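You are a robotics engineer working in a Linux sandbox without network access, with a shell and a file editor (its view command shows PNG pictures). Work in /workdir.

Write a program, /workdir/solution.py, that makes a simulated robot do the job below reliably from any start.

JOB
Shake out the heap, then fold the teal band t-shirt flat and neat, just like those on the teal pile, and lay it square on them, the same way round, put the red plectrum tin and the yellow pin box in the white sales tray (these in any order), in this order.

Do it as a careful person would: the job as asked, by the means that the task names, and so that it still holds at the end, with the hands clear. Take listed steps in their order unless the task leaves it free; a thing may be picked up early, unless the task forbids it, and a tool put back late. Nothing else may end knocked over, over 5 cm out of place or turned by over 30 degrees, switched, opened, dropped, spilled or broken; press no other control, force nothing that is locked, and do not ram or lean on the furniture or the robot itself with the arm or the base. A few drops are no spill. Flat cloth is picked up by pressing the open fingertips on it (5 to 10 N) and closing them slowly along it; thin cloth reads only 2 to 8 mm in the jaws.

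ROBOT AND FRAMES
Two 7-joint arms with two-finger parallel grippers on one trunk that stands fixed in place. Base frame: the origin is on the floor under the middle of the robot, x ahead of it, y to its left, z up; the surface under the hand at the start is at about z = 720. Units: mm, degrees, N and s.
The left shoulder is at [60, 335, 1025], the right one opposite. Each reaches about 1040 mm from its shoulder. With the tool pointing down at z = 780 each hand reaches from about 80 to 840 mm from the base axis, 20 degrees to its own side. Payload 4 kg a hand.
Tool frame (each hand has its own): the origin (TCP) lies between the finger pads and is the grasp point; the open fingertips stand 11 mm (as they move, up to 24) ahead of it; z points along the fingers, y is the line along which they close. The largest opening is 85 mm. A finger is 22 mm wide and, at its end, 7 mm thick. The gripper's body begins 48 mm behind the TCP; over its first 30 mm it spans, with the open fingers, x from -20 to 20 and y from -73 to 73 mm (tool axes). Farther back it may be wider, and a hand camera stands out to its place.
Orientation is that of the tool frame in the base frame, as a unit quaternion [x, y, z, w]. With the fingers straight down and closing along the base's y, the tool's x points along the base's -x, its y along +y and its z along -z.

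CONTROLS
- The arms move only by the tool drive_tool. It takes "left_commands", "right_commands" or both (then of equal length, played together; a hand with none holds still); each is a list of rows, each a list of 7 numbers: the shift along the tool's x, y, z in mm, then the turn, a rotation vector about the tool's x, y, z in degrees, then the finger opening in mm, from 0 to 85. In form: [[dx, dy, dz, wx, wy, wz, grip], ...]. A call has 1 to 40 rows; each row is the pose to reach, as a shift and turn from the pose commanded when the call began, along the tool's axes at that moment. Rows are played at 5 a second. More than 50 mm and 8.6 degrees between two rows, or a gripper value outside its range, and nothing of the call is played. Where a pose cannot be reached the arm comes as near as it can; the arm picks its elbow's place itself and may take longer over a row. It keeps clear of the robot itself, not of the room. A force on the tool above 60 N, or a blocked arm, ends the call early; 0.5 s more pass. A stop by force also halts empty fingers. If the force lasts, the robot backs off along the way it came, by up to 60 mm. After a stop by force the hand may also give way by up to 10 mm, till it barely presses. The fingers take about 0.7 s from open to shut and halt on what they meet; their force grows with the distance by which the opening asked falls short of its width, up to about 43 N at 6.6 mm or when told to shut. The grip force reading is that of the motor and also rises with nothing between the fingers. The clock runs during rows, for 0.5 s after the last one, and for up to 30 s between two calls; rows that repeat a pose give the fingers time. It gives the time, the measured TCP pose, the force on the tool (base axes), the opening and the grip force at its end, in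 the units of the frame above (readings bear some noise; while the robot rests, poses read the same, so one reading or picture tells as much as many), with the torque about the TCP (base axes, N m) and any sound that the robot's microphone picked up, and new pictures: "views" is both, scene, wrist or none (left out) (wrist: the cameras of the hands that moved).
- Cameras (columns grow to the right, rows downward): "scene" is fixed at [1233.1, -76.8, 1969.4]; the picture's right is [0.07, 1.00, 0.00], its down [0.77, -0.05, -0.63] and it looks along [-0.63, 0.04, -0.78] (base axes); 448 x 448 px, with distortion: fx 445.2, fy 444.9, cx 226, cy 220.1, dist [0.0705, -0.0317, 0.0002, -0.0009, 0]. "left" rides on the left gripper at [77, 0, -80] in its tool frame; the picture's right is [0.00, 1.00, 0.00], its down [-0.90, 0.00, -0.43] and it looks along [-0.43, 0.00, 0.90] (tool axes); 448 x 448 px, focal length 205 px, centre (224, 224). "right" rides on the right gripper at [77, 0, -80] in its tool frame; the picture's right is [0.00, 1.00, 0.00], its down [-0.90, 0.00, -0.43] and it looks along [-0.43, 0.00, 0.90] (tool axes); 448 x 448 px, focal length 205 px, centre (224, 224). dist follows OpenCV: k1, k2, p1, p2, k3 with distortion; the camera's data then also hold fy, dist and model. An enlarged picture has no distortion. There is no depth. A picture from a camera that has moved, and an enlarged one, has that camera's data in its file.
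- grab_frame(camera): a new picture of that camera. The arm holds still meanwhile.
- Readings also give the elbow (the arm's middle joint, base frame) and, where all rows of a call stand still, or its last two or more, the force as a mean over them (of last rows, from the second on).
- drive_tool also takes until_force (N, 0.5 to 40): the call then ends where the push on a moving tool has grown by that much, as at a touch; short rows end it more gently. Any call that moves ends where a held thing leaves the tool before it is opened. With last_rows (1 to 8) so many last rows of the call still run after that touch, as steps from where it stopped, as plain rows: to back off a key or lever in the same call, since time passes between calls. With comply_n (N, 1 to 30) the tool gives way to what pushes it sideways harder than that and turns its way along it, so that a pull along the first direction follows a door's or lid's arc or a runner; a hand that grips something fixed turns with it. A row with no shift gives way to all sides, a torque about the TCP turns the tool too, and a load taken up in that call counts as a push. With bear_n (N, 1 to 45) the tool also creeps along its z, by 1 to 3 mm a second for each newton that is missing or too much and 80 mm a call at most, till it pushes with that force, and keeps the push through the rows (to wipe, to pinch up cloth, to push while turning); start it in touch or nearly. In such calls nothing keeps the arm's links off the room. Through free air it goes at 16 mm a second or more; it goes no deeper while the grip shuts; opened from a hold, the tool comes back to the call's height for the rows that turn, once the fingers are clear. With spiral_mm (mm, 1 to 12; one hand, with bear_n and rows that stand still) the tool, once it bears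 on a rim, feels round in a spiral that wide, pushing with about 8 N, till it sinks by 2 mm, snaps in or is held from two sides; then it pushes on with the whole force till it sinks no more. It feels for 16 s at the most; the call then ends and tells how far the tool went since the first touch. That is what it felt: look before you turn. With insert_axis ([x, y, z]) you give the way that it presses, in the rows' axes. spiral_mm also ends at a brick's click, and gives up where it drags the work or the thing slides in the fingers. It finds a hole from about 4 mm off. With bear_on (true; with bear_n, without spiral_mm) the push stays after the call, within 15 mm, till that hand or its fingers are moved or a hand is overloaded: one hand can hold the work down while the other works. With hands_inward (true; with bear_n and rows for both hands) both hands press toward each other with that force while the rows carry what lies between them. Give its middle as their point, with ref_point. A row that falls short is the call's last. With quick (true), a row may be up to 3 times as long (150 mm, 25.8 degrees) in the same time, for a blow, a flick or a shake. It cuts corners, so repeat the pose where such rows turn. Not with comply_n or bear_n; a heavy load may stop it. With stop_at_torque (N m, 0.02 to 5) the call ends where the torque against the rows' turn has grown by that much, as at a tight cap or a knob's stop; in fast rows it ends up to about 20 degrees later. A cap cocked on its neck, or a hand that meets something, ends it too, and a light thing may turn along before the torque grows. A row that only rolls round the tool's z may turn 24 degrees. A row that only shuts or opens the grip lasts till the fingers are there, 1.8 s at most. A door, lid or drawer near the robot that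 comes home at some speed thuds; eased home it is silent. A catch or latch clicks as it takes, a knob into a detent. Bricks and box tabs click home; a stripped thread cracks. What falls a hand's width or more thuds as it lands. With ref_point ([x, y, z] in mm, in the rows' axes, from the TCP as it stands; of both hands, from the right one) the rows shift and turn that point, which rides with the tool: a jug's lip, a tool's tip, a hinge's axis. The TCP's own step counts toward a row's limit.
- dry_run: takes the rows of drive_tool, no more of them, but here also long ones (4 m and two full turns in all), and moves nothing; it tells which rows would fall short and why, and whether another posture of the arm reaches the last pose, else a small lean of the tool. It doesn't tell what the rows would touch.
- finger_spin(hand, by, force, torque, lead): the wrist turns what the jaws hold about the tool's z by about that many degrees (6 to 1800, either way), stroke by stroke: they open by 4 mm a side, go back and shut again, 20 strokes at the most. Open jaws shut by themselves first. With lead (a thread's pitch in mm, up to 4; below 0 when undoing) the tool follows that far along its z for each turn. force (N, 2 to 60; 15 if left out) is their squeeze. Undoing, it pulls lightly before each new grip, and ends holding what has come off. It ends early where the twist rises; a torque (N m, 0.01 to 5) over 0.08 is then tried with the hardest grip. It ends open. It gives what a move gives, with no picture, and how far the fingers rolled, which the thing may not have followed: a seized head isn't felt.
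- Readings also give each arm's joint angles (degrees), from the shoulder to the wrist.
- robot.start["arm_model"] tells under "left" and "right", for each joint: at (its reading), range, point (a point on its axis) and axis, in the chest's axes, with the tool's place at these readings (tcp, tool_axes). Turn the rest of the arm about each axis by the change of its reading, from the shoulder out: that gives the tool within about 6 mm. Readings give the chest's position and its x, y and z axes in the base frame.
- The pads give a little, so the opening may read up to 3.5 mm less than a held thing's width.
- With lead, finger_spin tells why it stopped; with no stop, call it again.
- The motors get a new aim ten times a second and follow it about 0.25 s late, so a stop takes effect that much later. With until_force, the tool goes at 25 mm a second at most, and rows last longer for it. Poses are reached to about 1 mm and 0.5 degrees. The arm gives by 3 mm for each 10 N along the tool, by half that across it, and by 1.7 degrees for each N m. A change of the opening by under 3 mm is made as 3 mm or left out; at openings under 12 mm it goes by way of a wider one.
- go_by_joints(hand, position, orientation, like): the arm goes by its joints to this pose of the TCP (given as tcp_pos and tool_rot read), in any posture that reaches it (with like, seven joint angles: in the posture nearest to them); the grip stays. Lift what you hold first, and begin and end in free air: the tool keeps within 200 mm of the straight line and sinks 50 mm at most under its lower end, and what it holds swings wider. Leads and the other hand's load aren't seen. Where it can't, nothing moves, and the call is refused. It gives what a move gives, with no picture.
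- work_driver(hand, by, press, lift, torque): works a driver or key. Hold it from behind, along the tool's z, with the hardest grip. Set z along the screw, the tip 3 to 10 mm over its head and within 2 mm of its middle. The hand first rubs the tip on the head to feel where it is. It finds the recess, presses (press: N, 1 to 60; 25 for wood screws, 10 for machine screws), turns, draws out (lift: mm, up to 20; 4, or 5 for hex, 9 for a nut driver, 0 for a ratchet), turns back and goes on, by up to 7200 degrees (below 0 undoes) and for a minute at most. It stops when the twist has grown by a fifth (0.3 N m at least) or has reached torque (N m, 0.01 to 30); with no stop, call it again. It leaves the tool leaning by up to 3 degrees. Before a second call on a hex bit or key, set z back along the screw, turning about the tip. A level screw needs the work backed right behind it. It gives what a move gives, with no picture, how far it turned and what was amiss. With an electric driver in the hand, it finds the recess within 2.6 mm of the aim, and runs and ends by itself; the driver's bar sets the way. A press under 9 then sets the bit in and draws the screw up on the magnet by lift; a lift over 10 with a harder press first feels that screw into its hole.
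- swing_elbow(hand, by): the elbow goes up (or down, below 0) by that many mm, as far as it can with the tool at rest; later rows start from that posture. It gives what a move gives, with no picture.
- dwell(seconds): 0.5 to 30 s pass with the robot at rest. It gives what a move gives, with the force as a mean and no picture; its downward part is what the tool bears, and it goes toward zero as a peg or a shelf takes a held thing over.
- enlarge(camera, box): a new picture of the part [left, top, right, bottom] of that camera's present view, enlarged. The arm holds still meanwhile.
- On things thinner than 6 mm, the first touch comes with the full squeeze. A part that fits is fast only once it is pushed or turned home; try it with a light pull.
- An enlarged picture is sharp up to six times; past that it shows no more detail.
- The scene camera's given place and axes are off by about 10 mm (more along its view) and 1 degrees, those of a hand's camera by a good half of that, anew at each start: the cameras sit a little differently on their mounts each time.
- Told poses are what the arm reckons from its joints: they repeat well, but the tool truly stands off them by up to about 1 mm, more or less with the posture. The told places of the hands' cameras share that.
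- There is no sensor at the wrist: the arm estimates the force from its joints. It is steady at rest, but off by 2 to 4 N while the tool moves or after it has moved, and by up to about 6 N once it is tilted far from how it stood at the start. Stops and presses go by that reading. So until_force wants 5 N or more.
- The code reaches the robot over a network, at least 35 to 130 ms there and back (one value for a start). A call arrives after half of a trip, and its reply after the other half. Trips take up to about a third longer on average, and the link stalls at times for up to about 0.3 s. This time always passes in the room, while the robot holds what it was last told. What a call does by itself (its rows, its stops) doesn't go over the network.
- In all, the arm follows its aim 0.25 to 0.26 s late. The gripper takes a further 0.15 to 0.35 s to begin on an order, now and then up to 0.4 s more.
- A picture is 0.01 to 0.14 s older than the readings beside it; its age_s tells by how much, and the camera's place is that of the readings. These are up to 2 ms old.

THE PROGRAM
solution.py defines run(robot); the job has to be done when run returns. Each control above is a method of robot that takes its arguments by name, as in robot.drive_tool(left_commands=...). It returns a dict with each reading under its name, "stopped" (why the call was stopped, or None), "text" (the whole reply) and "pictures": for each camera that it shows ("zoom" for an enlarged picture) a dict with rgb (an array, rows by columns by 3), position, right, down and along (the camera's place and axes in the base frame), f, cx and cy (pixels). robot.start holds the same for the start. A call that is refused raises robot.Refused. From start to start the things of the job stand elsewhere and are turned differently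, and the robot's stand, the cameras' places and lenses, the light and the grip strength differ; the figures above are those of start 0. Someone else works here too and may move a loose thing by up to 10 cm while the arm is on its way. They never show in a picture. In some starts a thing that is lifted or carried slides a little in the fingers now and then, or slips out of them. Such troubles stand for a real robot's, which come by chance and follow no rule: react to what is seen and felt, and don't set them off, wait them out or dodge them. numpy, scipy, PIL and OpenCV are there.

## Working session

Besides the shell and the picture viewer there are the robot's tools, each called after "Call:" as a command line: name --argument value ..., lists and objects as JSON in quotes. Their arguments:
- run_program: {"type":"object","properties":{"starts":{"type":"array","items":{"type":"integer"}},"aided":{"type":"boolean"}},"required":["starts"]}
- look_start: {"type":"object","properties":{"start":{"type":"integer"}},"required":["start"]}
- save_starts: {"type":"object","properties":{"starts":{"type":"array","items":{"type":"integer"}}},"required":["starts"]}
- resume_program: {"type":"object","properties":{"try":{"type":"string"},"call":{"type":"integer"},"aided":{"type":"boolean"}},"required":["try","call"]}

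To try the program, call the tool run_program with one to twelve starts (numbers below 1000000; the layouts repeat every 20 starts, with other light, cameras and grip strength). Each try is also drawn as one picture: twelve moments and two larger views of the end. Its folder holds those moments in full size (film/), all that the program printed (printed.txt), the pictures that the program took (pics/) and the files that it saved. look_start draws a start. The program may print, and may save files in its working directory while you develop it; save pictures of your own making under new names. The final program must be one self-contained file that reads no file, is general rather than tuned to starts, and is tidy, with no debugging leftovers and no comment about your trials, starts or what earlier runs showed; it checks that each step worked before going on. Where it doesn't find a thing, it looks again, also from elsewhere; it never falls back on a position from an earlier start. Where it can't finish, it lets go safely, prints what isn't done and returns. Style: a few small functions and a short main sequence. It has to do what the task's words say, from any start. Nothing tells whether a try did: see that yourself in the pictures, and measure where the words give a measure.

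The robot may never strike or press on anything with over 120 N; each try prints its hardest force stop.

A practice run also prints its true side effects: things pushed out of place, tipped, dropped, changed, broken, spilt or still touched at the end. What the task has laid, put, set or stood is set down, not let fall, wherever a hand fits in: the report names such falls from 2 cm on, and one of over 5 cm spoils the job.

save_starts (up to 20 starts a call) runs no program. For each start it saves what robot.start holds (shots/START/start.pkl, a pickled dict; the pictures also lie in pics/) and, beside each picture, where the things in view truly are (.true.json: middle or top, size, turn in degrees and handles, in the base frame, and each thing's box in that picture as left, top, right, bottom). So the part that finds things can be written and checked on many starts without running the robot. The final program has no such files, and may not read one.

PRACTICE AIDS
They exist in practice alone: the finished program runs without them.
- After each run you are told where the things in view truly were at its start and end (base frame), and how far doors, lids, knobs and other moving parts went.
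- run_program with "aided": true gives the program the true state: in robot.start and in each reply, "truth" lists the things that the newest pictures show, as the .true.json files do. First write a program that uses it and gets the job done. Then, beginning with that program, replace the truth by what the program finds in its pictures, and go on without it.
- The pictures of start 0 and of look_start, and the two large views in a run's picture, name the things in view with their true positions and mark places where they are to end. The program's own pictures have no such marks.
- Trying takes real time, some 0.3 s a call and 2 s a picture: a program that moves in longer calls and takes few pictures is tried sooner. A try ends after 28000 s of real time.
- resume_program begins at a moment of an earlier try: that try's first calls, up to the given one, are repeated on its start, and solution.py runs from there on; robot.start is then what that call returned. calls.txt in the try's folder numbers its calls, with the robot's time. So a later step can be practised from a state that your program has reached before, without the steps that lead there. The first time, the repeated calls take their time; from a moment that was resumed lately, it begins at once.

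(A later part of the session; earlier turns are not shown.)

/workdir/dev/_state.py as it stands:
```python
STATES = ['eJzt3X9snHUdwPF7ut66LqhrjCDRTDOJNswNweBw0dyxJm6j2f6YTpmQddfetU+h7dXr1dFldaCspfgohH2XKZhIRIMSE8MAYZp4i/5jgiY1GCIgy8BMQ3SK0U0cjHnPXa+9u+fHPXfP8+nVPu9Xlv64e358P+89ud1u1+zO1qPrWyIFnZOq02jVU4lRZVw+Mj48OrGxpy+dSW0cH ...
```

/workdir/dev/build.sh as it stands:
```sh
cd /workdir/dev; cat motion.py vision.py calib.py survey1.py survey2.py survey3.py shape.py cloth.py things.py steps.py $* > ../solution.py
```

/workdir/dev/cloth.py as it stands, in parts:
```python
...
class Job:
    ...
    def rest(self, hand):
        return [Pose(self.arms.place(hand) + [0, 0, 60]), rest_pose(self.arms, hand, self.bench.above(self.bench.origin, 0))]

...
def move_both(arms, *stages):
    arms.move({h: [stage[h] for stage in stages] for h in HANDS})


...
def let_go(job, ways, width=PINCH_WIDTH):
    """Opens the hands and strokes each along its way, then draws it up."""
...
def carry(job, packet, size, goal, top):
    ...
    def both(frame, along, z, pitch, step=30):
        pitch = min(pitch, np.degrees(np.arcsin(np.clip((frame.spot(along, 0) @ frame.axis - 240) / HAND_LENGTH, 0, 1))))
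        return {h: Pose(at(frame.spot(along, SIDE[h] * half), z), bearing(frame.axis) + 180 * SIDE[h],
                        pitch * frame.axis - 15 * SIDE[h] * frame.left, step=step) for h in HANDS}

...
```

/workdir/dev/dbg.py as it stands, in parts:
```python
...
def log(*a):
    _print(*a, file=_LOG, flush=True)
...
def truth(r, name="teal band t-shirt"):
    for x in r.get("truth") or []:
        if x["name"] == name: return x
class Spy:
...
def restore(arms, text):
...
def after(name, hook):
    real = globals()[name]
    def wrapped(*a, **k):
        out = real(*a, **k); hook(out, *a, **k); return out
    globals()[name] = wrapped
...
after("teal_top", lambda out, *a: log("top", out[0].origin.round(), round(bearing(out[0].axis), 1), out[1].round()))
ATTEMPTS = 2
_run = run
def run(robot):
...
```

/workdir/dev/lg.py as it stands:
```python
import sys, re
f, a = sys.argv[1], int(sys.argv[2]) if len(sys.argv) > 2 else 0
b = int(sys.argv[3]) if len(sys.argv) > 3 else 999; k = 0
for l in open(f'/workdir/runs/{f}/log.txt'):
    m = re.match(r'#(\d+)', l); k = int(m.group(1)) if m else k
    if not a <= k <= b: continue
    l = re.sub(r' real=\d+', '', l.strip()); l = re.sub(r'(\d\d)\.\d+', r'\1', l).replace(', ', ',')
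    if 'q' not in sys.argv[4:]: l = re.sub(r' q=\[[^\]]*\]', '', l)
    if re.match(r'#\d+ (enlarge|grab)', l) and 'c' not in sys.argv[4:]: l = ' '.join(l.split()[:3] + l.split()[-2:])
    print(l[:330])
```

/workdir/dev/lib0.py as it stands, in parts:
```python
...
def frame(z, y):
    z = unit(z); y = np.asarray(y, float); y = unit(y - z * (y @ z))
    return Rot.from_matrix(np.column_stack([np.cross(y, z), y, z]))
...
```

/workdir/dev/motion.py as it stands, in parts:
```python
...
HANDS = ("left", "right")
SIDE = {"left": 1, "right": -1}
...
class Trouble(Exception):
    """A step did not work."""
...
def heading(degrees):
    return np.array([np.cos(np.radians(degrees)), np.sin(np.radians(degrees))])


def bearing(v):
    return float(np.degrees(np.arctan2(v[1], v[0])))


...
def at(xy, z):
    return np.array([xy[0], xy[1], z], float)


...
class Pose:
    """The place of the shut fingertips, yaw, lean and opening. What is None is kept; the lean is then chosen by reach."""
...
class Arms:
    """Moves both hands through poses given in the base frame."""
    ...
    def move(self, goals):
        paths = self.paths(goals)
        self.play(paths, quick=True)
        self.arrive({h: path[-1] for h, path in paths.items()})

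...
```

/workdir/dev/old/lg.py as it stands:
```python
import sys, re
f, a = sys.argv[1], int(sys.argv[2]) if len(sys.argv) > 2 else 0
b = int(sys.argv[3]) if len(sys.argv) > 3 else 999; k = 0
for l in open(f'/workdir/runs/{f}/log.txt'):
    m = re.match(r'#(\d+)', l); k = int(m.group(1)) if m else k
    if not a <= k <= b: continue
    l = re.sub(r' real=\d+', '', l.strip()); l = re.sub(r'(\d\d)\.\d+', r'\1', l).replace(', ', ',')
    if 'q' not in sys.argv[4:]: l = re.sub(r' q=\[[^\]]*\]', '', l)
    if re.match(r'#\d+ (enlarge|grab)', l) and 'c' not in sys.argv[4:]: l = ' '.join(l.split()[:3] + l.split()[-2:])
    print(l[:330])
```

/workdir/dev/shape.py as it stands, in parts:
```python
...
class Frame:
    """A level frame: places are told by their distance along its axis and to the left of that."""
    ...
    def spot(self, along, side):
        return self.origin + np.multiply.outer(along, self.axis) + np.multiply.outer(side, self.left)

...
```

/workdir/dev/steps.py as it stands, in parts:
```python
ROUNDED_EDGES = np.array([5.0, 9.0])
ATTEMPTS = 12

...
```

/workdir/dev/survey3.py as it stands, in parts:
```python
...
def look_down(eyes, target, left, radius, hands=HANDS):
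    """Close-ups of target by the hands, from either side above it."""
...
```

```bash
cd /workdir && cat > dev/e2.py <<'E'


def run(robot):
    raw = robot; robot = Spy(robot); arms = Arms(robot)
    job = restore(arms, STATES[0]); bench = job.bench
    cases = {37: ((654, 85), (540, -417, -15)), 38: ((690, 186), (466, -248, -6)), 31: ((655, 20), (562, -409, 1)), 27: ((655, 100), (540, -392, -10)), 34: ((655, 110), (637, -293, -13))}
    v = int(raw.start["pictures"]["scene"]["f"] * 1000) % 2
    log("VARIANT", v)
    for name, (pk, gl) in cases.items():
        packet, goal, top, size = Frame(pk, heading(0)), Frame(gl[:2], heading(gl[2])), 807, np.array([216, 190])
        along, fold, half = 132 - 108, -108, 55; hang = 132
        def both(frame, along, z, pitch, step=30, roll=0):
            places = {h: frame.spot(along, SIDE[h] * half) for h in HANDS}
            pitch = min(pitch, max(10, min(np.linalg.norm(p - arms.shoulder[h][:2]) for h, p in places.items()) / 4 - 100))
            return {h: Pose(at(p, z), bearing(frame.axis) + 180 * SIDE[h], pitch * frame.axis + (roll - 15 * SIDE[h]) * frame.left, 0, step=step) for h, p in places.items()}
        k = dict(roll=8 * v); high = top + hang + 40
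        log("CASE", name)
        try:
            arms.move({"left": job.rest("left")}); look_down(job.eyes, at(goal.spot(-30, 0), 780), bench.left, 240, ["right"])
            move_both(arms, both(packet, along, 850, 10, 110), both(packet, along, 750, 10, 110))
            move_both(arms, *[both(packet, fold + hang * np.cos(a), job.bench.z + 22 + (hang - 10) * np.sin(a), 10 + 25 * a) for a in np.radians([20, 45, 70, 90])],
              both(packet, fold, high, 50), both(goal, fold + 5, high, 50, 45, **k))
            move_both(arms, *[both(goal, fold + 5 + (hang - 5) * np.sin(a), top + 34 + (hang - 20) * np.cos(a) ** 1.3, 50 - 18 * a, 20, **k) for a in np.radians([0, 15, 35, 60, 89])])
        except Trouble as t: log("T", t)
        let_go(job, {h: 40 * SIDE[h] * goal.left for h in HANDS}, 26)
E
sh dev/build.sh dbg.py _state.py e2.py
```

```text
(no output)
```

Call:
run_program --starts '[37,57,77,97]' --aided true

```text
start 37: the program ran to its end; ended at 120 s after 39 calls; force stops 0; side effects: none; picture: runs/042_start37/film.png
truly, at the start (base frame, mm): teal band t-shirt middle [387.0, 485.0, 751.0], its own corners (two of the hem, then the upper outer ends) [[395.0, 418.0, 722.0], [386.0, 476.0, 721.0], [482.0, 527.0, 721.0], [317.0, 424.0, 721.0]], the middle of its top edge [388.0, 586.0, 722.0], 21% lying open; red plectrum tin middle [393.0, -331.0, 758.0], turned -106.0 degrees; tray top [372.0, -433.0, 752.0], turned -106.0 degrees; yellow pin box middle [415.0, -266.0, 759.0], turned -106.0 degrees; blue lead plug middle [570.0, 347.0, 727.0], turned -178.0 degrees; blue lead plug middle [640.0, 347.0, 727.0], turned -1.0 degrees; red lead plug middle [720.0, 347.0, 727.0], turned -1.0 degrees; folded teal t-shirt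 middle [546.0, -418.0, 800.0], turned -105.0 degrees; red lead plug middle [780.0, 347.0, 727.0], turned -178.0 degrees; folded teal t-shirt middle [551.0, -419.0, 779.0], turned -104.0 degrees; blue jack lead middle [606.0, 500.0, 724.0]; black merch board middle [503.0, -405.0, 734.0], turned -106.0 degrees; folded teal t-shirt middle [544.0, -421.0, 758.0], turned -107.0 degrees; white sales tray middle [372.0, -433.0, 756.0], turned -106.0 degrees
truly, at the end (base frame, mm): teal band t-shirt middle [387.0, 485.0, 751.0], its own corners (two of the hem, then the upper outer ends) [[395.0, 418.0, 722.0], [386.0, 476.0, 721.0], [482.0, 527.0, 721.0], [317.0, 424.0, 721.0]], the middle of its top edge [388.0, 586.0, 722.0], 21% lying open; red plectrum tin middle [393.0, -331.0, 758.0], turned -106.0 degrees; tray top [372.0, -433.0, 752.0], turned -106.0 degrees; yellow pin box middle [415.0, -266.0, 759.0], turned -106.0 degrees; folded teal t-shirt middle [546.0, -418.0, 800.0], turned -105.0 degrees; folded teal t-shirt middle [551.0, -419.0, 779.0], turned -104.0 degrees; folded teal t-shirt middle [544.0, -421.0, 758.0], turned -107.0 degrees; black merch board middle [503.0, -405.0, 734.0], turned -106.0 degrees; white sales tray middle [372.0, -433.0, 756.0], turned -106.0 degrees
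truly, parts that move: tester test button slides from 0 (shut) to 3 (open) mm: -0 at the start, -0 to -0 on the way, -0 at the end; badge press plunger slides from 0 (shut) to 31 (open) mm: -0 at the start, -0 to -0 on the way, -0 at the end; badge die slide slides from 0 (shut) to 100 (open) mm: 0 at the start, 0 to 0 on the way, 0 at the end

start 57: the program ran to its end; ended at 133 s after 40 calls; force stops 0; side effects: none; picture: runs/042_start57/film.png
truly, at the start (base frame, mm): teal band t-shirt middle [387.0, 485.0, 751.0], its own corners (two of the hem, then the upper outer ends) [[395.0, 417.0, 722.0], [386.0, 476.0, 721.0], [482.0, 527.0, 721.0], [317.0, 424.0, 721.0]], the middle of its top edge [388.0, 586.0, 722.0], 21% lying open; red plectrum tin middle [393.0, -331.0, 758.0], turned -106.0 degrees; tray top [372.0, -433.0, 752.0], turned -106.0 degrees; yellow pin box middle [414.0, -266.0, 759.0], turned -106.0 degrees; blue lead plug middle [570.0, 347.0, 727.0], turned -178.0 degrees; blue lead plug middle [640.0, 347.0, 727.0], turned -1.0 degrees; folded teal t-shirt middle [546.0, -418.0, 800.0], turned -105.0 degrees; folded teal t-shirt middle [551.0, -419.0, 779.0], turned -104.0 degrees; folded teal t-shirt middle [544.0, -422.0, 758.0], turned -107.0 degrees; black merch board middle [502.0, -405.0, 734.0], turned -106.0 degrees; red lead plug middle [720.0, 347.0, 727.0], turned -1.0 degrees; blue jack lead middle [606.0, 500.0, 724.0]; white sales tray middle [372.0, -433.0, 756.0], turned -106.0 degrees; red lead plug middle [780.0, 347.0, 727.0], turned -178.0 degrees
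truly, at the end (base frame, mm): teal band t-shirt middle [387.0, 485.0, 751.0], its own corners (two of the hem, then the upper outer ends) [[395.0, 417.0, 722.0], [386.0, 476.0, 721.0], [482.0, 527.0, 721.0], [317.0, 424.0, 721.0]], the middle of its top edge [388.0, 586.0, 722.0], 21% lying open; red plectrum tin middle [393.0, -331.0, 758.0], turned -106.0 degrees; tray top [372.0, -433.0, 752.0], turned -106.0 degrees; yellow pin box middle [414.0, -266.0, 759.0], turned -106.0 degrees; folded teal t-shirt middle [546.0, -418.0, 800.0], turned -105.0 degrees; folded teal t-shirt middle [551.0, -419.0, 779.0], turned -104.0 degrees; folded teal t-shirt middle [544.0, -422.0, 758.0], turned -107.0 degrees; black merch board middle [502.0, -405.0, 734.0], turned -106.0 degrees; white sales tray middle [372.0, -433.0, 756.0], turned -106.0 degrees
truly, parts that move: tester test button slides from 0 (shut) to 3 (open) mm: -0 at the start, -0 to -0 on the way, -0 at the end; badge press plunger slides from 0 (shut) to 31 (open) mm: -0 at the start, -0 to -0 on the way, -0 at the end; badge die slide slides from 0 (shut) to 100 (open) mm: 0 at the start, 0 to 0 on the way, 0 at the end

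start 77: the program ran to its end; ended at 135 s after 42 calls; force stops 0; side effects: none; picture: runs/042_start77/film.png
truly, at the start (base frame, mm): teal band t-shirt middle [387.0, 485.0, 751.0], its own corners (two of the hem, then the upper outer ends) [[395.0, 418.0, 722.0], [386.0, 476.0, 721.0], [482.0, 527.0, 721.0], [317.0, 424.0, 721.0]], the middle of its top edge [388.0, 586.0, 722.0], 21% lying open; red plectrum tin middle [393.0, -331.0, 758.0], turned -106.0 degrees; tray top [372.0, -433.0, 752.0], turned -106.0 degrees; yellow pin box middle [415.0, -266.0, 759.0], turned -106.0 degrees; blue lead plug middle [570.0, 347.0, 727.0], turned -178.0 degrees; blue lead plug middle [640.0, 347.0, 727.0], turned -1.0 degrees; red lead plug middle [720.0, 347.0, 727.0], turned -1.0 degrees; folded teal t-shirt middle [546.0, -418.0, 800.0], turned -105.0 degrees; blue jack lead middle [606.0, 500.0, 724.0]; folded teal t-shirt middle [551.0, -419.0, 779.0], turned -104.0 degrees; red lead plug middle [780.0, 347.0, 727.0], turned -178.0 degrees; folded teal t-shirt middle [544.0, -421.0, 758.0], turned -107.0 degrees; black merch board middle [503.0, -405.0, 734.0], turned -106.0 degrees; white sales tray middle [372.0, -433.0, 756.0], turned -106.0 degrees
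truly, at the end (base frame, mm): teal band t-shirt middle [387.0, 485.0, 751.0], its own corners (two of the hem, then the upper outer ends) [[395.0, 418.0, 722.0], [386.0, 476.0, 721.0], [482.0, 527.0, 721.0], [317.0, 424.0, 721.0]], the middle of its top edge [388.0, 586.0, 722.0], 21% lying open; red plectrum tin middle [393.0, -331.0, 758.0], turned -106.0 degrees; tray top [372.0, -433.0, 752.0], turned -106.0 degrees; yellow pin box middle [415.0, -266.0, 759.0], turned -106.0 degrees; folded teal t-shirt middle [546.0, -418.0, 800.0], turned -105.0 degrees; folded teal t-shirt middle [551.0, -419.0, 779.0], turned -104.0 degrees; folded teal t-shirt middle [544.0, -421.0, 758.0], turned -107.0 degrees; black merch board middle [503.0, -405.0, 734.0], turned -106.0 degrees; white sales tray middle [372.0, -433.0, 756.0], turned -106.0 degrees; badge die slide middle [809.0, -690.0, 742.0], slid to 0.0 (shut 0.0, open 100.0)
truly, parts that move: tester test button slides from 0 (shut) to 3 (open) mm: -0 at the start, -0 to -0 on the way, -0 at the end; badge press plunger slides from 0 (shut) to 31 (open) mm: -0 at the start, -0 to -0 on the way, -0 at the end; badge die slide slides from 0 (shut) to 100 (open) mm: 0 at the start, 0 to 0 on the way, 0 at the end

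start 97: the program ran to its end; ended at 126 s after 40 calls; force stops 0; side effects: none; picture: runs/042_start97/film.png
truly, at the start (base frame, mm): teal band t-shirt middle [387.0, 485.0, 751.0], its own corners (two of the hem, then the upper outer ends) [[395.0, 417.0, 722.0], [386.0, 476.0, 721.0], [482.0, 527.0, 721.0], [317.0, 424.0, 721.0]], the middle of its top edge [388.0, 586.0, 722.0], 21% lying open; red plectrum tin middle [393.0, -331.0, 758.0], turned -106.0 degrees; tray top [372.0, -433.0, 752.0], turned -106.0 degrees; yellow pin box middle [414.0, -266.0, 759.0], turned -106.0 degrees; folded teal t-shirt middle [546.0, -418.0, 800.0], turned -105.0 degrees; folded teal t-shirt middle [551.0, -419.0, 779.0], turned -104.0 degrees; folded teal t-shirt middle [544.0, -422.0, 758.0], turned -107.0 degrees; blue lead plug middle [570.0, 347.0, 727.0], turned -178.0 degrees; black merch board middle [502.0, -405.0, 734.0], turned -106.0 degrees; blue lead plug middle [640.0, 347.0, 727.0], turned -1.0 degrees; white sales tray middle [372.0, -433.0, 756.0], turned -106.0 degrees; red lead plug middle [720.0, 347.0, 727.0], turned -1.0 degrees; red lead plug middle [780.0, 347.0, 727.0], turned -178.0 degrees; blue jack lead middle [606.0, 500.0, 724.0]
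truly, at the end (base frame, mm): teal band t-shirt middle [387.0, 485.0, 751.0], its own corners (two of the hem, then the upper outer ends) [[395.0, 417.0, 722.0], [386.0, 476.0, 721.0], [482.0, 527.0, 721.0], [317.0, 424.0, 721.0]], the middle of its top edge [388.0, 586.0, 722.0], 21% lying open; red plectrum tin middle [393.0, -331.0, 758.0], turned -106.0 degrees; tray top [372.0, -433.0, 752.0], turned -106.0 degrees; yellow pin box middle [414.0, -266.0, 759.0], turned -106.0 degrees; folded teal t-shirt middle [546.0, -418.0, 800.0], turned -105.0 degrees; folded teal t-shirt middle [551.0, -419.0, 779.0], turned -104.0 degrees; folded teal t-shirt middle [544.0, -422.0, 758.0], turned -107.0 degrees; black merch board middle [502.0, -405.0, 734.0], turned -106.0 degrees; white sales tray middle [372.0, -433.0, 756.0], turned -106.0 degrees; badge press plunger middle [820.0, -690.0, 857.0], slid to -0.0 (shut 0.0, open 31.0); badge die slide middle [809.0, -690.0, 742.0], slid to 0.0 (shut 0.0, open 100.0)
truly, parts that move: tester test button slides from 0 (shut) to 3 (open) mm: -0 at the start, -0 to -0 on the way, -0 at the end; badge press plunger slides from 0 (shut) to 31 (open) mm: -0 at the start, -0 to -0 on the way, -0 at the end; badge die slide slides from 0 (shut) to 100 (open) mm: 0 at the start, 0 to 0 on the way, 0 at the end
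```

```bash
cd /workdir; for r in runs/042_*; do grep "VARIANT\|CASE\|^T\|!\|n=[0-9][0-9].*o=0.0.*@$" $r/log.txt | sed 's/F\[[^]]*\]//g; s/real=[0-9]*//; s/, /,/g; s/\.[0-9]//g; s/ o=0//g' | cut -c1-260 | tr '\n' '~' | sed 's/\(CASE [0-9]*\)~/\1 /g' | tr '~' '\n'; done
```

```text
VARIANT 0
CASE 37 #5 t=14  n=23 l [452,-330,999]  q=[59,54,6,34,-10,72,-40] r [419,-448,1000]  q=[19,12,62,111,-32,64,42] @
#6 t=17  n=13 l [569,-360,862]  q=[56,67,9,35,-8,47,-37] r [538,-480,862]  q=[1,36,44,114,-72,48,74] @
CASE 38 #13 t=35  n=23 l [367,-174,1002]  q=[54,28,-6,80,2,53,-54] r [353,-298,1002]  q=[106,13,132,125,-31,63,34] @
#14 t=39  n=13 l [489,-189,864]  q=[45,47,-6,72,0,44,-43] r [479,-310,864]  q=[137,-30,138,120,10,27,-8] @
CASE 31 #22 t=65  n=22 l [454,-347,1002]  q=[70,56,37,33,-33,72,-51] r [458,-472,1001]  q=[-2,20,43,98,-33,74,56] @
#23 t=69  n=13 l [575,-345,862]  q=[66,69,40,36,-32,52,-48] r [577,-471,863]  q=[-7,38,33,102,-61,52,76] @
CASE 27 #30 t=90  n=23 l [444,-313,999]  q=[67,54,32,35,-30,77,-39] r [424,-434,1003]  q=[27,17,74,110,-37,71,50] @
#31 t=93  n=13 l [565,-333,863]  q=[63,67,34,36,-32,54,-34] r [544,-455,862]  q=[9,38,53,114,-75,54,79] @
CASE 34 #37 t=112  n=21 l [545,-207,1002]  q=[58,46,29,52,-28,65,-20] r [516,-327,1001]  q=[50,27,83,109,-52,65,39] @
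#38 t=116  n=13 l [665,-238,862]  q=[49,66,25,36,-30,54,-18] r [636,-355,862]  q=[27,48,61,104,-80,56,57] @
VARIANT 0
CASE 37 #5 t=14  n=22 l [451,-328,996]  q=[62,54,18,36,-21,71,-36] r [418,-449,999]  q=[13,11,54,110,-29,63,38] @
#6 t=17  n=13 l [569,-360,862]  q=[59,68,19,34,-19,49,-33] r [539,-479,862]  q=[-3,33,37,114,-69,43,73] @
CASE 38 #13 t=36  n=23 l [365,-174,1002]  q=[62,28,6,81,-5,53,-48] r [353,-296,1004]  q=[110,12,135,125,-30,63,32] @
#14 t=40  n=13 l [491,-190,863]  q=[50,47,3,72,-9,43,-36] r [478,-310,863]  q=[138,-30,139,120,8,27,-6] @
CASE 31 #22 t=65  n=22 l [448,-345,994]  q=[71,56,38,35,-34,72,-50] r [453,-472,999]  q=[0,20,45,99,-33,73,56] @
#23 t=69  n=13 l [574,-347,862]  q=[66,70,41,35,-33,52,-47] r [578,-469,862]  q=[-7,38,33,102,-61,52,76] @
CASE 27 #29 t=88  n=23 l [445,-312,998]  q=[69,55,42,36,-40,78,-36] r [424,-434,998]  q=[-86,39,-92,107,-149,-63,157] @
#30 t=92  n=13 l [564,-333,862]  q=[65,68,42,37,-40,55,-31] r [543,-455,864]  q=[-70,54,-72,111,-118,-37,140] @
CASE 34 #38 t=126  n=21 l [543,-208,996]  q=[66,50,49,54,-46,69,-13] r [515,-327,999]  q=[10,11,22,108,-25,47,14] @
#39 t=129  n=13 l [665,-237,862]  q=[53,69,44,36,-51,60,-12] r [637,-354,862]  q=[-1,35,13,103,-49,28,38] @
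VARIANT 0
CASE 37 #5 t=15  n=23 l [452,-329,1001]  q=[69,57,48,34,-48,78,-29] r [418,-448,999]  q=[22,14,67,111,-34,66,44] @
#6 t=19  n=13 l [568,-361,862]  q=[66,70,47,36,-51,53,-22] r [538,-479,862]  q=[4,37,48,114,-73,51,76] @
CASE 38 #12 t=38  n=23 l [366,-172,1004]  q=[88,34,51,82,-36,61,-26] r [354,-298,1003]  q=[102,14,130,125,-32,64,36] @
#13 t=41  n=13 l [490,-191,863]  q=[69,52,42,73,-48,54,-13] r [478,-311,864]  q=[136,-30,136,120,13,28,-11] @
CASE 31 #21 t=68  n=22 l [454,-347,1001]  q=[50,60,-51,31,-129,-75,104] r [455,-471,999]  q=[-1,20,44,99,-34,73,56] @
#22 t=72  n=13 l [573,-347,862]  q=[47,72,-42,33,-120,-57,104] r [576,-470,862]  q=[-7,38,33,102,-61,53,76] @
CASE 27 #29 t=91  n=23 l [446,-311,997]  q=[69,55,41,35,-39,78,-36] r [422,-433,999]  q=[-87,41,-94,107,-148,-64,155] @
#30 t=95  n=13 l [565,-335,863]  q=[64,70,42,33,-41,59,-32] r [544,-456,862]  q=[-69,53,-70,111,-118,-36,140] @
CASE 34 #39 t=128  n=21 l [544,-208,1002]  q=[64,50,48,52,-45,70,-14] r [517,-327,1001]  q=[9,12,22,108,-26,47,14] @
#40 t=132  n=13 l [664,-238,863]  q=[53,68,44,37,-50,59,-12] r [637,-356,862]  q=[-1,35,13,103,-49,28,38] @
VARIANT 0
CASE 37 #5 t=14  n=23 l [449,-327,998]  q=[62,53,15,36,-18,71,-37] r [418,-450,997]  q=[10,11,50,111,-29,63,38] @
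#6 t=17  n=13 l [569,-360,862]  q=[59,67,16,35,-16,48,-34] r [539,-480,862]  q=[-6,33,34,114,-68,42,73] @
CASE 38 #13 t=36  n=23 l [365,-177,1000]  q=[61,28,4,80,-4,54,-50] r [352,-297,999]  q=[113,11,137,125,-29,61,32] @
#14 t=39  n=13 l [491,-189,864]  q=[49,47,1,72,-8,44,-37] r [479,-311,864]  q=[138,-29,140,120,7,27,-5] @
CASE 31 #22 t=62  n=22 l [453,-347,998]  q=[70,56,38,34,-34,72,-51] r [454,-473,1000]  q=[-2,20,43,99,-33,73,56] @
#23 t=65  n=13 l [573,-346,862]  q=[66,69,41,35,-33,52,-47] r [578,-469,862]  q=[-7,39,34,102,-62,53,76] @
CASE 27 #29 t=86  n=23 l [444,-313,999]  q=[46,60,-56,32,-130,-81,117] r [423,-432,1002]  q=[28,17,74,110,-37,70,50] @
#30 t=89  n=13 l [566,-334,864]  q=[44,73,-51,31,-120,-62,119] r [543,-455,862]  q=[9,39,53,114,-75,55,79] @
CASE 34 #38 t=118  n=21 l [543,-207,1000]  q=[47,44,0,53,-4,60,-32] r [514,-325,999]  q=[50,26,82,110,-51,63,38] @
#39 t=122  n=13 l [664,-236,861]  q=[42,65,0,36,-2,52,-28] r [637,-356,863]  q=[26,47,60,103,-79,55,57] @
```

```bash
cd /workdir && python - <<'E'
import sys; sys.path.insert(0,'dev'); from ed import sub
sub('cloth.py',
(('''        pitch = min(pitch, np.degrees(np.arcsin(''','''    move_both(arms, *[both(packet, fold + hang'''),
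'''        places = {h: frame.spot(along, SIDE[h] * half) for h in HANDS}
        pitch = min(pitch, max(10, min(np.linalg.norm(p - arms.shoulder[h][:2]) for h, p in places.items()) / 4 - 100))
        return {h: Pose(at(p, z), bearing(frame.axis) + 180 * SIDE[h], pitch * frame.axis - 15 * SIDE[h] * frame.left, step=step)
                for h, p in places.items()}

    high = top + hang + 45
'''))
sub('steps.py',("ATTEMPTS = 12","ATTEMPTS = 8"))
sub('dbg.py',("ATTEMPTS = 2\n","ATTEMPTS = 3\n"))
E
cat > dev/force.py <<'E'


FORCE = {(452, 539): "fold", (387, 485): "stack", (669, 402): "stack", (497, 383): "fold"}
_DONE = []
def _forced(kind):
    def hook(out, job, *a):
        c = truth(job.arms.robot.start)["centre"]
        if not _DONE and any(k == kind and np.hypot(c[0] - x, c[1] - y) < 6 for (x, y), k in FORCE.items()):
            _DONE.append(1); raise Trouble("FORCED")
    return hook
after("fold", _forced("fold")); after("stack", _forced("stack"))
E
sh dev/build.sh && python dev/dry.py 0 1 5 9 17 18 19 2>&1 | grep -v "measures\|plectrum tin \[\|pin box \[" | cut -c1-220 | tail; sh dev/build.sh dbg.py force.py
```

```text
5 done t 232 work [595.  14.] depth 30.0 shift [-65. 200.]
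9 done t 231 work [ 351. -265.] depth 75.0 shift [-50. 141.]
Traceback (most recent call last):
  File "/workdir/dev/dry.py", line 21, in <module>
    R = F2(n); R.held = 0; V = {k: load(f'006_start{n}', k) for k in (7, 9, 17, 18, 19, 20)}
                                   ~~~~^^^^^^^^^^^^^^^^^^^^
  File "/workdir/dev/dry.py", line 7, in load
    p, t = pickle.load(open(f'/workdir/runs/{run}/pic{k:03d}.pkl', 'rb'))
                       ~~~~^^^^^^^^^^^^^^^^^^^^^^^^^^^^^^^^^^^^^^^^^^^^^
FileNotFoundError: [Errno 2] No such file or directory: '/workdir/runs/006_start17/pic007.pkl'
```

Call:
run_program --starts '[20,28,24,35,37,25]' --aided true

```text
start 20: the program ran to its end; ended at 448 s after 243 calls; force stops 0; side effects: none; picture: runs/043_start20/film.png
truly, at the start (base frame, mm): teal band t-shirt middle [497.0, 383.0, 751.0], its own corners (two of the hem, then the upper outer ends) [[521.0, 320.0, 722.0], [498.0, 374.0, 721.0], [577.0, 446.0, 721.0], [444.0, 307.0, 721.0]], the middle of its top edge [472.0, 482.0, 722.0], 20% lying open; red plectrum tin middle [440.0, -403.0, 758.0], turned -90.0 degrees; tray top [446.0, -507.0, 752.0], turned -90.0 degrees; yellow pin box middle [443.0, -335.0, 759.0], turned -90.0 degrees; blue lead plug middle [670.0, 247.0, 727.0], turned -178.0 degrees; blue lead plug middle [740.0, 247.0, 727.0], turned -1.0 degrees; folded teal t-shirt middle [610.0, -447.0, 800.0], turned -90.0 degrees; folded teal t-shirt middle [617.0, -442.0, 779.0], turned -89.0 degrees; folded teal t-shirt middle [609.0, -450.0, 758.0], turned -92.0 degrees; black merch board middle [564.0, -446.0, 734.0], turned -90.0 degrees; white sales tray middle [446.0, -507.0, 756.0], turned -90.0 degrees; red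 lead plug middle [820.0, 247.0, 727.0], turned -1.0 degrees; blue jack lead middle [706.0, 400.0, 724.0]
truly, at the end (base frame, mm): teal band t-shirt middle [598.0, -443.0, 825.0], its own corners (two of the hem, then the upper outer ends) [[655.0, -451.0, 823.0], [645.0, -503.0, 824.0], [611.0, -484.0, 815.0], [591.0, -372.0, 821.0]], the middle of its top edge [706.0, -439.0, 812.0], 28% lying open; red plectrum tin middle [444.0, -533.0, 762.0], turned -92.0 degrees; tray top [446.0, -506.0, 752.0], turned -91.0 degrees; yellow pin box middle [443.0, -476.0, 763.0], turned -90.0 degrees; folded teal t-shirt middle [610.0, -447.0, 800.0], turned -90.0 degrees; folded teal t-shirt middle [617.0, -442.0, 779.0], turned -89.0 degrees; white sales tray middle [446.0, -506.0, 756.0], turned -91.0 degrees; folded teal t-shirt middle [610.0, -450.0, 758.0], turned -92.0 degrees; black merch board middle [564.0, -446.0, 734.0], turned -90.0 degrees
truly, parts that move: badge die slide slides from 0 (shut) to 100 (open) mm: 0 at the start, 0 to 0 on the way, 0 at the end
The folded shirt measures 216 x 190 mm, those on the pile 216 x 187 mm.
The shirt has to be begun again, as FORCED.
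The folded shirt measures 211 x 191 mm, those on the pile 216 x 187 mm.

start 28: the program ran to its end; ended at 774 s after 386 calls; force stops 0; side effects: none; picture: runs/043_start28/film.png
truly, at the start (base frame, mm): teal band t-shirt middle [501.0, 359.0, 751.0], its own corners (two of the hem, then the upper outer ends) [[516.0, 293.0, 722.0], [501.0, 349.0, 722.0], [591.0, 411.0, 721.0], [438.0, 291.0, 721.0]], the middle of its top edge [490.0, 459.0, 722.0], 20% lying open; red plectrum tin middle [465.0, -421.0, 758.0], turned -84.0 degrees; tray top [483.0, -524.0, 752.0], turned -84.0 degrees; yellow pin box middle [461.0, -353.0, 759.0], turned -84.0 degrees; blue lead plug middle [670.0, 247.0, 727.0], turned -178.0 degrees; blue lead plug middle [740.0, 247.0, 727.0], turned -1.0 degrees; folded teal t-shirt middle [639.0, -446.0, 800.0], turned -84.0 degrees; folded teal t-shirt middle [646.0, -435.0, 779.0], turned -83.0 degrees; folded teal t-shirt middle [642.0, -444.0, 758.0], turned -85.0 degrees; black merch board middle [594.0, -450.0, 734.0], turned -84.0 degrees; white sales tray middle [483.0, -524.0, 756.0], turned -84.0 degrees; red lead plug middle [820.0, 247.0, 727.0], turned -1.0 degrees; blue jack lead middle [706.0, 400.0, 724.0]
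truly, at the end (base frame, mm): teal band t-shirt middle [631.0, -444.0, 825.0], its own corners (two of the hem, then the upper outer ends) [[697.0, -423.0, 824.0], [672.0, -469.0, 822.0], [671.0, -439.0, 815.0], [659.0, -475.0, 828.0]], the middle of its top edge [729.0, -426.0, 812.0], 27% lying open; red plectrum tin middle [486.0, -549.0, 762.0], turned -85.0 degrees; tray top [483.0, -522.0, 752.0], turned -84.0 degrees; yellow pin box middle [479.0, -490.0, 763.0], turned -83.0 degrees; folded teal t-shirt middle [639.0, -446.0, 800.0], turned -84.0 degrees; white sales tray middle [483.0, -522.0, 756.0], turned -84.0 degrees; folded teal t-shirt middle [646.0, -435.0, 779.0], turned -83.0 degrees; folded teal t-shirt middle [642.0, -444.0, 758.0], turned -85.0 degrees; black merch board middle [594.0, -450.0, 734.0], turned -84.0 degrees
truly, parts that move: tester test button slides from 0 (shut) to 3 (open) mm: -0 at the start, -0 to -0 on the way, -0 at the end; badge die slide slides from 0 (shut) to 100 (open) mm: 0 at the start, 0 to 0 on the way, 0 at the end
The shirt has to be begun again, as the shirt would not lie flat on its print.
The folded shirt measures 200 x 199 mm, those on the pile 215 x 186 mm.
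The shirt has to be begun again, as the folded shirt is not like those on the pile.
The folded shirt measures 206 x 196 mm, those on the pile 215 x 186 mm.

start 24: the program ran to its end; ended at 281 s after 151 calls; force stops 0; side effects: none; picture: runs/043_start24/film.png
truly, at the start (base frame, mm): teal band t-shirt middle [520.0, 545.0, 751.0], its own corners (two of the hem, then the upper outer ends) [[525.0, 478.0, 722.0], [518.0, 536.0, 722.0], [617.0, 584.0, 721.0], [448.0, 487.0, 721.0]], the middle of its top edge [525.0, 646.0, 722.0], 20% lying open; red plectrum tin middle [507.0, -289.0, 758.0], turned -99.0 degrees; tray top [497.0, -393.0, 752.0], turned -99.0 degrees; yellow pin box middle [520.0, -223.0, 759.0], turned -99.0 degrees; blue lead plug middle [720.0, 397.0, 727.0], turned -178.0 degrees; blue lead plug middle [790.0, 397.0, 727.0], turned -1.0 degrees; white sales tray middle [497.0, -393.0, 756.0], turned -99.0 degrees; folded teal t-shirt middle [668.0, -359.0, 800.0], turned -99.0 degrees; folded teal t-shirt middle [673.0, -361.0, 779.0], turned -98.0 degrees
truly, at the end (base frame, mm): teal band t-shirt middle [656.0, -355.0, 825.0], its own corners (two of the hem, then the upper outer ends) [[715.0, -359.0, 824.0], [710.0, -394.0, 822.0], [673.0, -364.0, 815.0], [650.0, -314.0, 820.0]], the middle of its top edge [758.0, -375.0, 812.0], 27% lying open; red plectrum tin middle [493.0, -418.0, 762.0], turned -99.0 degrees; tray top [497.0, -391.0, 752.0], turned -99.0 degrees; yellow pin box middle [502.0, -360.0, 763.0], turned -99.0 degrees; folded teal t-shirt middle [668.0, -359.0, 800.0], turned -99.0 degrees; white sales tray middle [497.0, -391.0, 756.0], turned -99.0 degrees; folded teal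 t-shirt middle [674.0, -361.0, 779.0], turned -98.0 degrees; folded teal t-shirt middle [667.0, -367.0, 758.0], turned -101.0 degrees; black merch board middle [623.0, -351.0, 734.0], turned -99.0 degrees
truly, parts that move: badge die slide slides from 0 (shut) to 100 (open) mm: 0 at the start, 0 to 0 on the way, 0 at the end
The folded shirt measures 211 x 185 mm, those on the pile 211 x 183 mm.

start 35: the program ran to its end; ended at 553 s after 281 calls; force stops 0; side effects: none; picture: runs/043_start35/film.png
truly, at the start (base frame, mm): teal band t-shirt middle [452.0, 539.0, 751.0], its own corners (two of the hem, then the upper outer ends) [[463.0, 472.0, 722.0], [451.0, 530.0, 722.0], [545.0, 586.0, 721.0], [385.0, 476.0, 721.0]], the middle of its top edge [448.0, 640.0, 722.0], 21% lying open; red plectrum tin middle [399.0, -284.0, 758.0], turned -89.0 degrees; tray top [407.0, -388.0, 752.0], turned -89.0 degrees; yellow pin box middle [401.0, -216.0, 759.0], turned -89.0 degrees; folded teal t-shirt middle [570.0, -325.0, 800.0], turned -89.0 degrees; blue lead plug middle [620.0, 397.0, 727.0], turned -178.0 degrees; folded teal t-shirt middle [577.0, -318.0, 779.0], turned -88.0 degrees; folded teal t-shirt middle [570.0, -327.0, 758.0], turned -91.0 degrees; black merch board middle [524.0, -324.0, 734.0], turned -89.0 degrees; blue lead plug middle [690.0, 397.0, 727.0], turned -1.0 degrees; white sales tray middle [407.0, -388.0, 756.0], turned -89.0 degrees; red lead plug middle [770.0, 397.0, 727.0], turned -1.0 degrees; blue jack lead middle [656.0, 550.0, 724.0]
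truly, at the end (base frame, mm): teal band t-shirt middle [558.0, -325.0, 824.0], its own corners (two of the hem, then the upper outer ends) [[624.0, -288.0, 821.0], [619.0, -364.0, 819.0], [557.0, -355.0, 815.0], [592.0, -335.0, 823.0]], the middle of its top edge [667.0, -320.0, 812.0], 27% lying open; red plectrum tin middle [409.0, -415.0, 762.0], turned -90.0 degrees; tray top [407.0, -388.0, 752.0], turned -89.0 degrees; yellow pin box middle [407.0, -358.0, 763.0], turned -89.0 degrees; folded teal t-shirt middle [570.0, -325.0, 800.0], turned -89.0 degrees; folded teal t-shirt middle [578.0, -318.0, 779.0], turned -88.0 degrees; white sales tray middle [407.0, -388.0, 756.0], turned -89.0 degrees; folded teal t-shirt middle [570.0, -327.0, 758.0], turned -91.0 degrees; black merch board middle [524.0, -324.0, 734.0], turned -89.0 degrees; blue jack lead middle [656.0, 550.0, 724.0]
The folded shirt measures 208 x 197 mm, those on the pile 213 x 186 mm.
The shirt has to be begun again, as FORCED.
The folded shirt measures 216 x 191 mm, those on the pile 213 x 186 mm.
Trying again, as stopped in row 4 (right hand): the held thing left the tool; the commanded pose is now the measured one.

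start 37: the program ran to its end; ended at 331 s after 182 calls; force stops 0; side effects: none; picture: runs/043_start37/film.png
truly, at the start (base frame, mm): teal band t-shirt middle [387.0, 485.0, 751.0], its own corners (two of the hem, then the upper outer ends) [[395.0, 418.0, 722.0], [386.0, 476.0, 721.0], [482.0, 527.0, 721.0], [317.0, 424.0, 721.0]], the middle of its top edge [388.0, 586.0, 722.0], 21% lying open; red plectrum tin middle [393.0, -331.0, 758.0], turned -106.0 degrees; tray top [372.0, -433.0, 752.0], turned -106.0 degrees; yellow pin box middle [415.0, -266.0, 759.0], turned -106.0 degrees; blue lead plug middle [570.0, 347.0, 727.0], turned -178.0 degrees; blue lead plug middle [640.0, 347.0, 727.0], turned -1.0 degrees; red lead plug middle [720.0, 347.0, 727.0], turned -1.0 degrees; folded teal t-shirt middle [546.0, -418.0, 800.0], turned -105.0 degrees; red lead plug middle [780.0, 347.0, 727.0], turned -178.0 degrees; folded teal t-shirt middle [551.0, -419.0, 779.0], turned -104.0 degrees; blue jack lead middle [606.0, 500.0, 724.0]; black merch board middle [503.0, -405.0, 734.0], turned -106.0 degrees; folded teal t-shirt middle [544.0, -421.0, 758.0], turned -107.0 degrees; white sales tray middle [372.0, -433.0, 756.0], turned -106.0 degrees
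truly, at the end (base frame, mm): teal band t-shirt middle [428.0, -42.0, 749.0], its own corners (two of the hem, then the upper outer ends) [[490.0, -1.0, 722.0], [371.0, 43.0, 722.0], [461.0, -77.0, 721.0], [456.0, -37.0, 743.0]], the middle of its top edge [533.0, -60.0, 736.0], 19% lying open; red plectrum tin middle [366.0, -460.0, 762.0], turned -106.0 degrees; tray top [373.0, -433.0, 752.0], turned -106.0 degrees; yellow pin box middle [380.0, -405.0, 763.0], turned -106.0 degrees; folded teal t-shirt middle [546.0, -418.0, 800.0], turned -105.0 degrees; folded teal t-shirt middle [551.0, -419.0, 779.0], turned -104.0 degrees; folded teal t-shirt middle [544.0, -421.0, 758.0], turned -107.0 degrees; black merch board middle [503.0, -405.0, 734.0], turned -106.0 degrees; white sales tray middle [373.0, -433.0, 756.0], turned -106.0 degrees; blue jack lead middle [606.0, 500.0, 724.0]; blue lead plug middle [570.0, 347.0, 727.0], turned -178.0 degrees; blue lead plug middle [640.0, 347.0, 727.0], turned -1.0 degrees
truly, parts that move: tester test button slides from 0 (shut) to 3 (open) mm: -0 at the start, -0 to -0 on the way, -0 at the end
The folded shirt measures 208 x 192 mm, those on the pile 215 x 186 mm.
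The shirt has to be begun again, as FORCED.
The shirt has to be begun again, as a hand stopped 407 mm short.
The shirt has to be begun again, as a hand stopped 616 mm short.
Not done: the shirt is not folded and on the pile.

start 25: the program ran to its end; ended at 663 s after 348 calls; force stops 0; side effects: none; picture: runs/043_start25/film.png
truly, at the start (base frame, mm): teal band t-shirt middle [669.0, 402.0, 751.0], its own corners (two of the hem, then the upper outer ends) [[669.0, 334.0, 722.0], [667.0, 393.0, 721.0], [768.0, 433.0, 721.0], [593.0, 350.0, 721.0]], the middle of its top edge [681.0, 502.0, 722.0], 21% lying open; red plectrum tin middle [672.0, -451.0, 758.0], turned -93.0 degrees; tray top [674.0, -555.0, 752.0], turned -93.0 degrees; yellow pin box middle [678.0, -383.0, 759.0], turned -93.0 degrees; white sales tray middle [674.0, -555.0, 756.0], turned -93.0 degrees; folded teal t-shirt middle [840.0, -501.0, 800.0], turned -92.0 degrees; black merch board middle [795.0, -498.0, 734.0], turned -93.0 degrees; folded teal t-shirt middle [846.0, -498.0, 779.0], turned -91.0 degrees; folded teal t-shirt middle [840.0, -506.0, 758.0], turned -94.0 degrees
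truly, at the end (base frame, mm): teal band t-shirt middle [797.0, -497.0, 824.0], its own corners (two of the hem, then the upper outer ends) [[861.0, -457.0, 826.0], [851.0, -521.0, 818.0], [841.0, -482.0, 815.0], [864.0, -491.0, 818.0]], the middle of its top edge [902.0, -505.0, 812.0], 28% lying open; red plectrum tin middle [648.0, -571.0, 762.0], turned -97.0 degrees; tray top [649.0, -545.0, 752.0], turned -93.0 degrees; yellow pin box middle [651.0, -516.0, 763.0], turned -93.0 degrees; white sales tray middle [649.0, -545.0, 756.0], turned -93.0 degrees; folded teal t-shirt middle [809.0, -501.0, 800.0], turned -97.0 degrees
truly, parts that move: badge die slide slides from 0 (shut) to 100 (open) mm: 0 at the start, 0 to 0 on the way, 0 at the end
The folded shirt measures 219 x 208 mm, those on the pile 218 x 189 mm.
The shirt has to be begun again, as FORCED.
The folded shirt measures 228 x 203 mm, those on the pile 218 x 189 mm.
Trying again, as the fingers met something at the red plectrum tin.
```

```bash
cd /workdir; python dev/lg.py 043_start37 108 150 q | sed 's/F\[[^]]*\]//g' | cut -c1-330; python dev/show.py 043_start20,043_start28,043_start35,043_start25 8 230 2 'spread|lay_flat/look|take_again|take_heap|find_packet'
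```

```text
#108 t=213 n=10 l [509,495,1124]  o=85 q=[2,20,34,71,-12,87,10] @stack/outline/look
#109 t=214 n=3 r [443,-416,1106]  o=85 q=[10,6,27,90,-4,78,17] @stack/outline/look
#110 enlarge right 851 @stack/outline/look
box [ 540. -417.] -15 [209. 189.]
top [ 540. -417.] -15 [209. 189.]
PRINT The shirt has to be begun again,as FORCED.
#111 t=217 n=5 l [504,495,1193]  o=50 q=[4,12,34,69,-9,86,8] r [440,-415,1175]  o=50 q=[12,-1,25,86,0,81,13] @set_down
#112 t=219 n=5 l [455,237,1142]  o=85 q=[16,7,20,84,-21,85,5] r [452,-39,1142]  o=85 q=[34,14,8,76,-15,78,-26] @take_again/look
#113 enlarge left 851 @take_again/look
#114 enlarge right 851 @take_again/look
#115 grab_frame left 851 @take_again/look/whole
#116 grab_frame right 851 @take_again/look/whole
#117 t=223 n=8 l [507,495,1125]  o=85 q=[2,19,35,71,-12,86,11] r [567,-423,876]  o=36 q=[1,38,19,87,-14,58,12] @take_again/take_off_pile/pinch
#118 t=224 n=3 r [567,-422,869]  o=36 q=[1,38,19,87,-14,57,12] @take_again/take_off_pile/pinch
#119 t=225 n=3 r [568,-422,864]  o=36 q=[1,39,19,88,-14,56,12] @take_again/take_off_pile/pinch
#120 t=227 n=3 r [567,-423,859]  o=36 q=[1,39,19,88,-14,55,12] @take_again/take_off_pile/pinch
#121 t=231 n=9 r [569,-422,842]  o=3.6 q=[0,40,18,89,-15,52,13] @take_again/take_off_pile/pinch
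#122 t=234 n=8 r [562,-423,1198]  o=3.6 q=[2,18,21,60,-8,89,6] @take_again/take_off_pile
#123 t=237 n=14 r [455,-33,793]  o=3.2 q=[39,42,4,96,-4,42,-44] @take_again/take_off_pile/set_down
#124 t=240 n=5 l [504,495,1192]  o=50 q=[5,12,35,69,-9,86,8] r [456,-33,863]  o=50 q=[39,36,4,92,-3,52,-44] @take_again/take_off_pile/set_down
#125 t=241 n=4 l [453,237,1143]  o=85 q=[17,7,21,84,-21,86,6] r [452,-37,1143]  o=85 q=[28,14,-1,75,-13,78,-28] @take_again/look
#126 enlarge left 804 @take_again/look
#127 enlarge right 804 @take_again/look
#128 t=245 n=6 r [506,-499,1123]  o=85 q=[-5,19,24,71,-8,86,7] @take_again/take_side/pinch_tips/pinch
#129 t=248 n=11 l [435,-112,814]  o=36 q=[55,49,10,75,-10,57,59] r [457,-114,1190]  o=85 q=[31,8,5,73,-2,84,-47] !right hand out of reach,approached as far as the arm can: row 6 (row 6: the arm would meet the other arm; short by 79 mm and 2.0 degrees) @take_again/take_side/pinch_tips/pinch
#130 t=249 n=1 l [434,-111,813]  o=36 q=[55,49,10,75,-10,56,59] r [457,-114,1190]  o=85 q=[31,8,5,73,-2,84,-47] @take_again/take_side/pinch_tips/pinch/arrive
#131 t=252 n=5 l [434,-112,883]  o=50 q=[55,44,10,71,-8,65,58] r [454,-114,1258]  o=50 q=[32,4,4,67,0,86,-49] @take_again/take_side/set_down
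#132 t=255 n=7 l [435,-92,898]  o=85 q=[56,41,15,75,-11,65,56] r [454,-113,1256]  o=85 q=[32,4,4,68,-1,85,-48] !left hand out of reach,approached as far as the arm can: row 2 (row 2: the arm would meet the other arm; short by 49 mm and 11 degrees) !right hand out of reach,approached as far as the ar
#133 t=255 n=1 l [435,-92,898]  o=85 q=[56,41,15,75,-11,65,56] r [454,-113,1256]  o=85 q=[32,4,4,68,-1,85,-48] @take_again/take_side/look/arrive
PRINT The shirt has to be begun again,as a hand stopped 407 mm short.
#134 t=258 n=5 l [435,-92,968]  o=50 q=[56,38,14,67,-9,76,55] r [452,-114,1325]  o=50 q=[32,2,4,60,-1,88,-48] @set_down
#135 t=259 n=6 l [435,-92,967]  o=73 q=[53,38,10,66,-6,76,52] r [452,-113,1325]  o=76 q=[32,2,4,60,-1,88,-48] !right hand out of reach,approached as far as the arm can: row 2 (row 2: the arm would meet the other arm; short by 39 mm and 5.0 degrees) !stopped in row 2 (left hand): the arm was bloc
#136 t=261 n=11 l [434,-92,965]  o=85 q=[53,38,10,67,-6,76,52] r [456,-125,1316]  o=37 q=[30,2,5,62,-2,87,-46] !left hand out of reach,approached as far as the arm can: row 1 (row 1: the arm would meet the other arm; short by 12 mm and 0.0 degrees) !right hand out of reach,approached as far as the a
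#137 t=261 n=1 l [434,-92,965]  o=85 q=[53,38,10,67,-6,76,52] r [456,-125,1316]  o=37 q=[30,2,5,62,-2,87,-46] !the left forearm leant on something,up to 8 N @take_again/take_off_pile/pinch/arrive
PRINT The shirt has to be begun again,as a hand stopped 616 mm short.
#138 t=265 n=5 l [435,-92,976]  o=50 q=[53,38,10,65,-6,77,52] r [455,-125,1346]  o=49 q=[30,2,4,57,-1,89,-46] !left hand out of reach,approached as far as the arm can: row 4 (row 4: the arm would meet the other arm; short by 26 mm and 0.0 degrees) !the left forearm leant on something,up to 7 N @set
#139 t=266 n=1 l [435,-92,976]  o=50 q=[53,38,10,65,-6,77,52] r [455,-125,1346]  o=49 q=[30,2,4,57,-1,89,-47] @set_down/arrive
#140 t=268 n=1 l [433,-92,1035]  o=50 q=[70,41,48,59,-29,91,66] r [455,-125,1383]  o=49 q=[30,2,4,51,-1,91,-47] @set_down/arrive
PRINT Not done: the shirt is not folded and on the pile.
#141 t=270 n=5 l [433,-90,1105]  o=50 q=[70,35,48,55,-27,94,64] r [452,-127,1452]  o=49 q=[30,2,4,42,-1,93,-47] @set_down
#142 t=273 n=7 r [373,-362,954]  o=85 q=[14,15,24,109,-5,67,-2] @fill_tray/find_thing
#143 enlarge right 804 @fill_tray/find_thing
#144 t=275 n=3 r [401,-239,1002]  o=85 q=[31,15,18,99,-2,75,-27] @fill_tray/find_thing
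#145 enlarge right 804 @fill_tray/find_thing
#146 t=278 n=4 r [340,-488,1004]  o=85 q=[-4,11,32,104,-6,74,23] @fill_tray/find_thing
#147 enlarge right 804 @fill_tray/find_thing
found white sales tray [ 372 -434] 74
#148 t=280 n=3 r [371,-362,955]  o=85 q=[16,16,27,109,-6,68,-1] @fill_tray/find_thing
#149 enlarge right 804 @fill_tray/find_thing
found red plectrum tin [ 393 -332] 79
#150 t=283 n=2 r [370,-365,954]  o=85 q=[16,15,27,110,-6,67,-2] @fill_tray/find_thing
```

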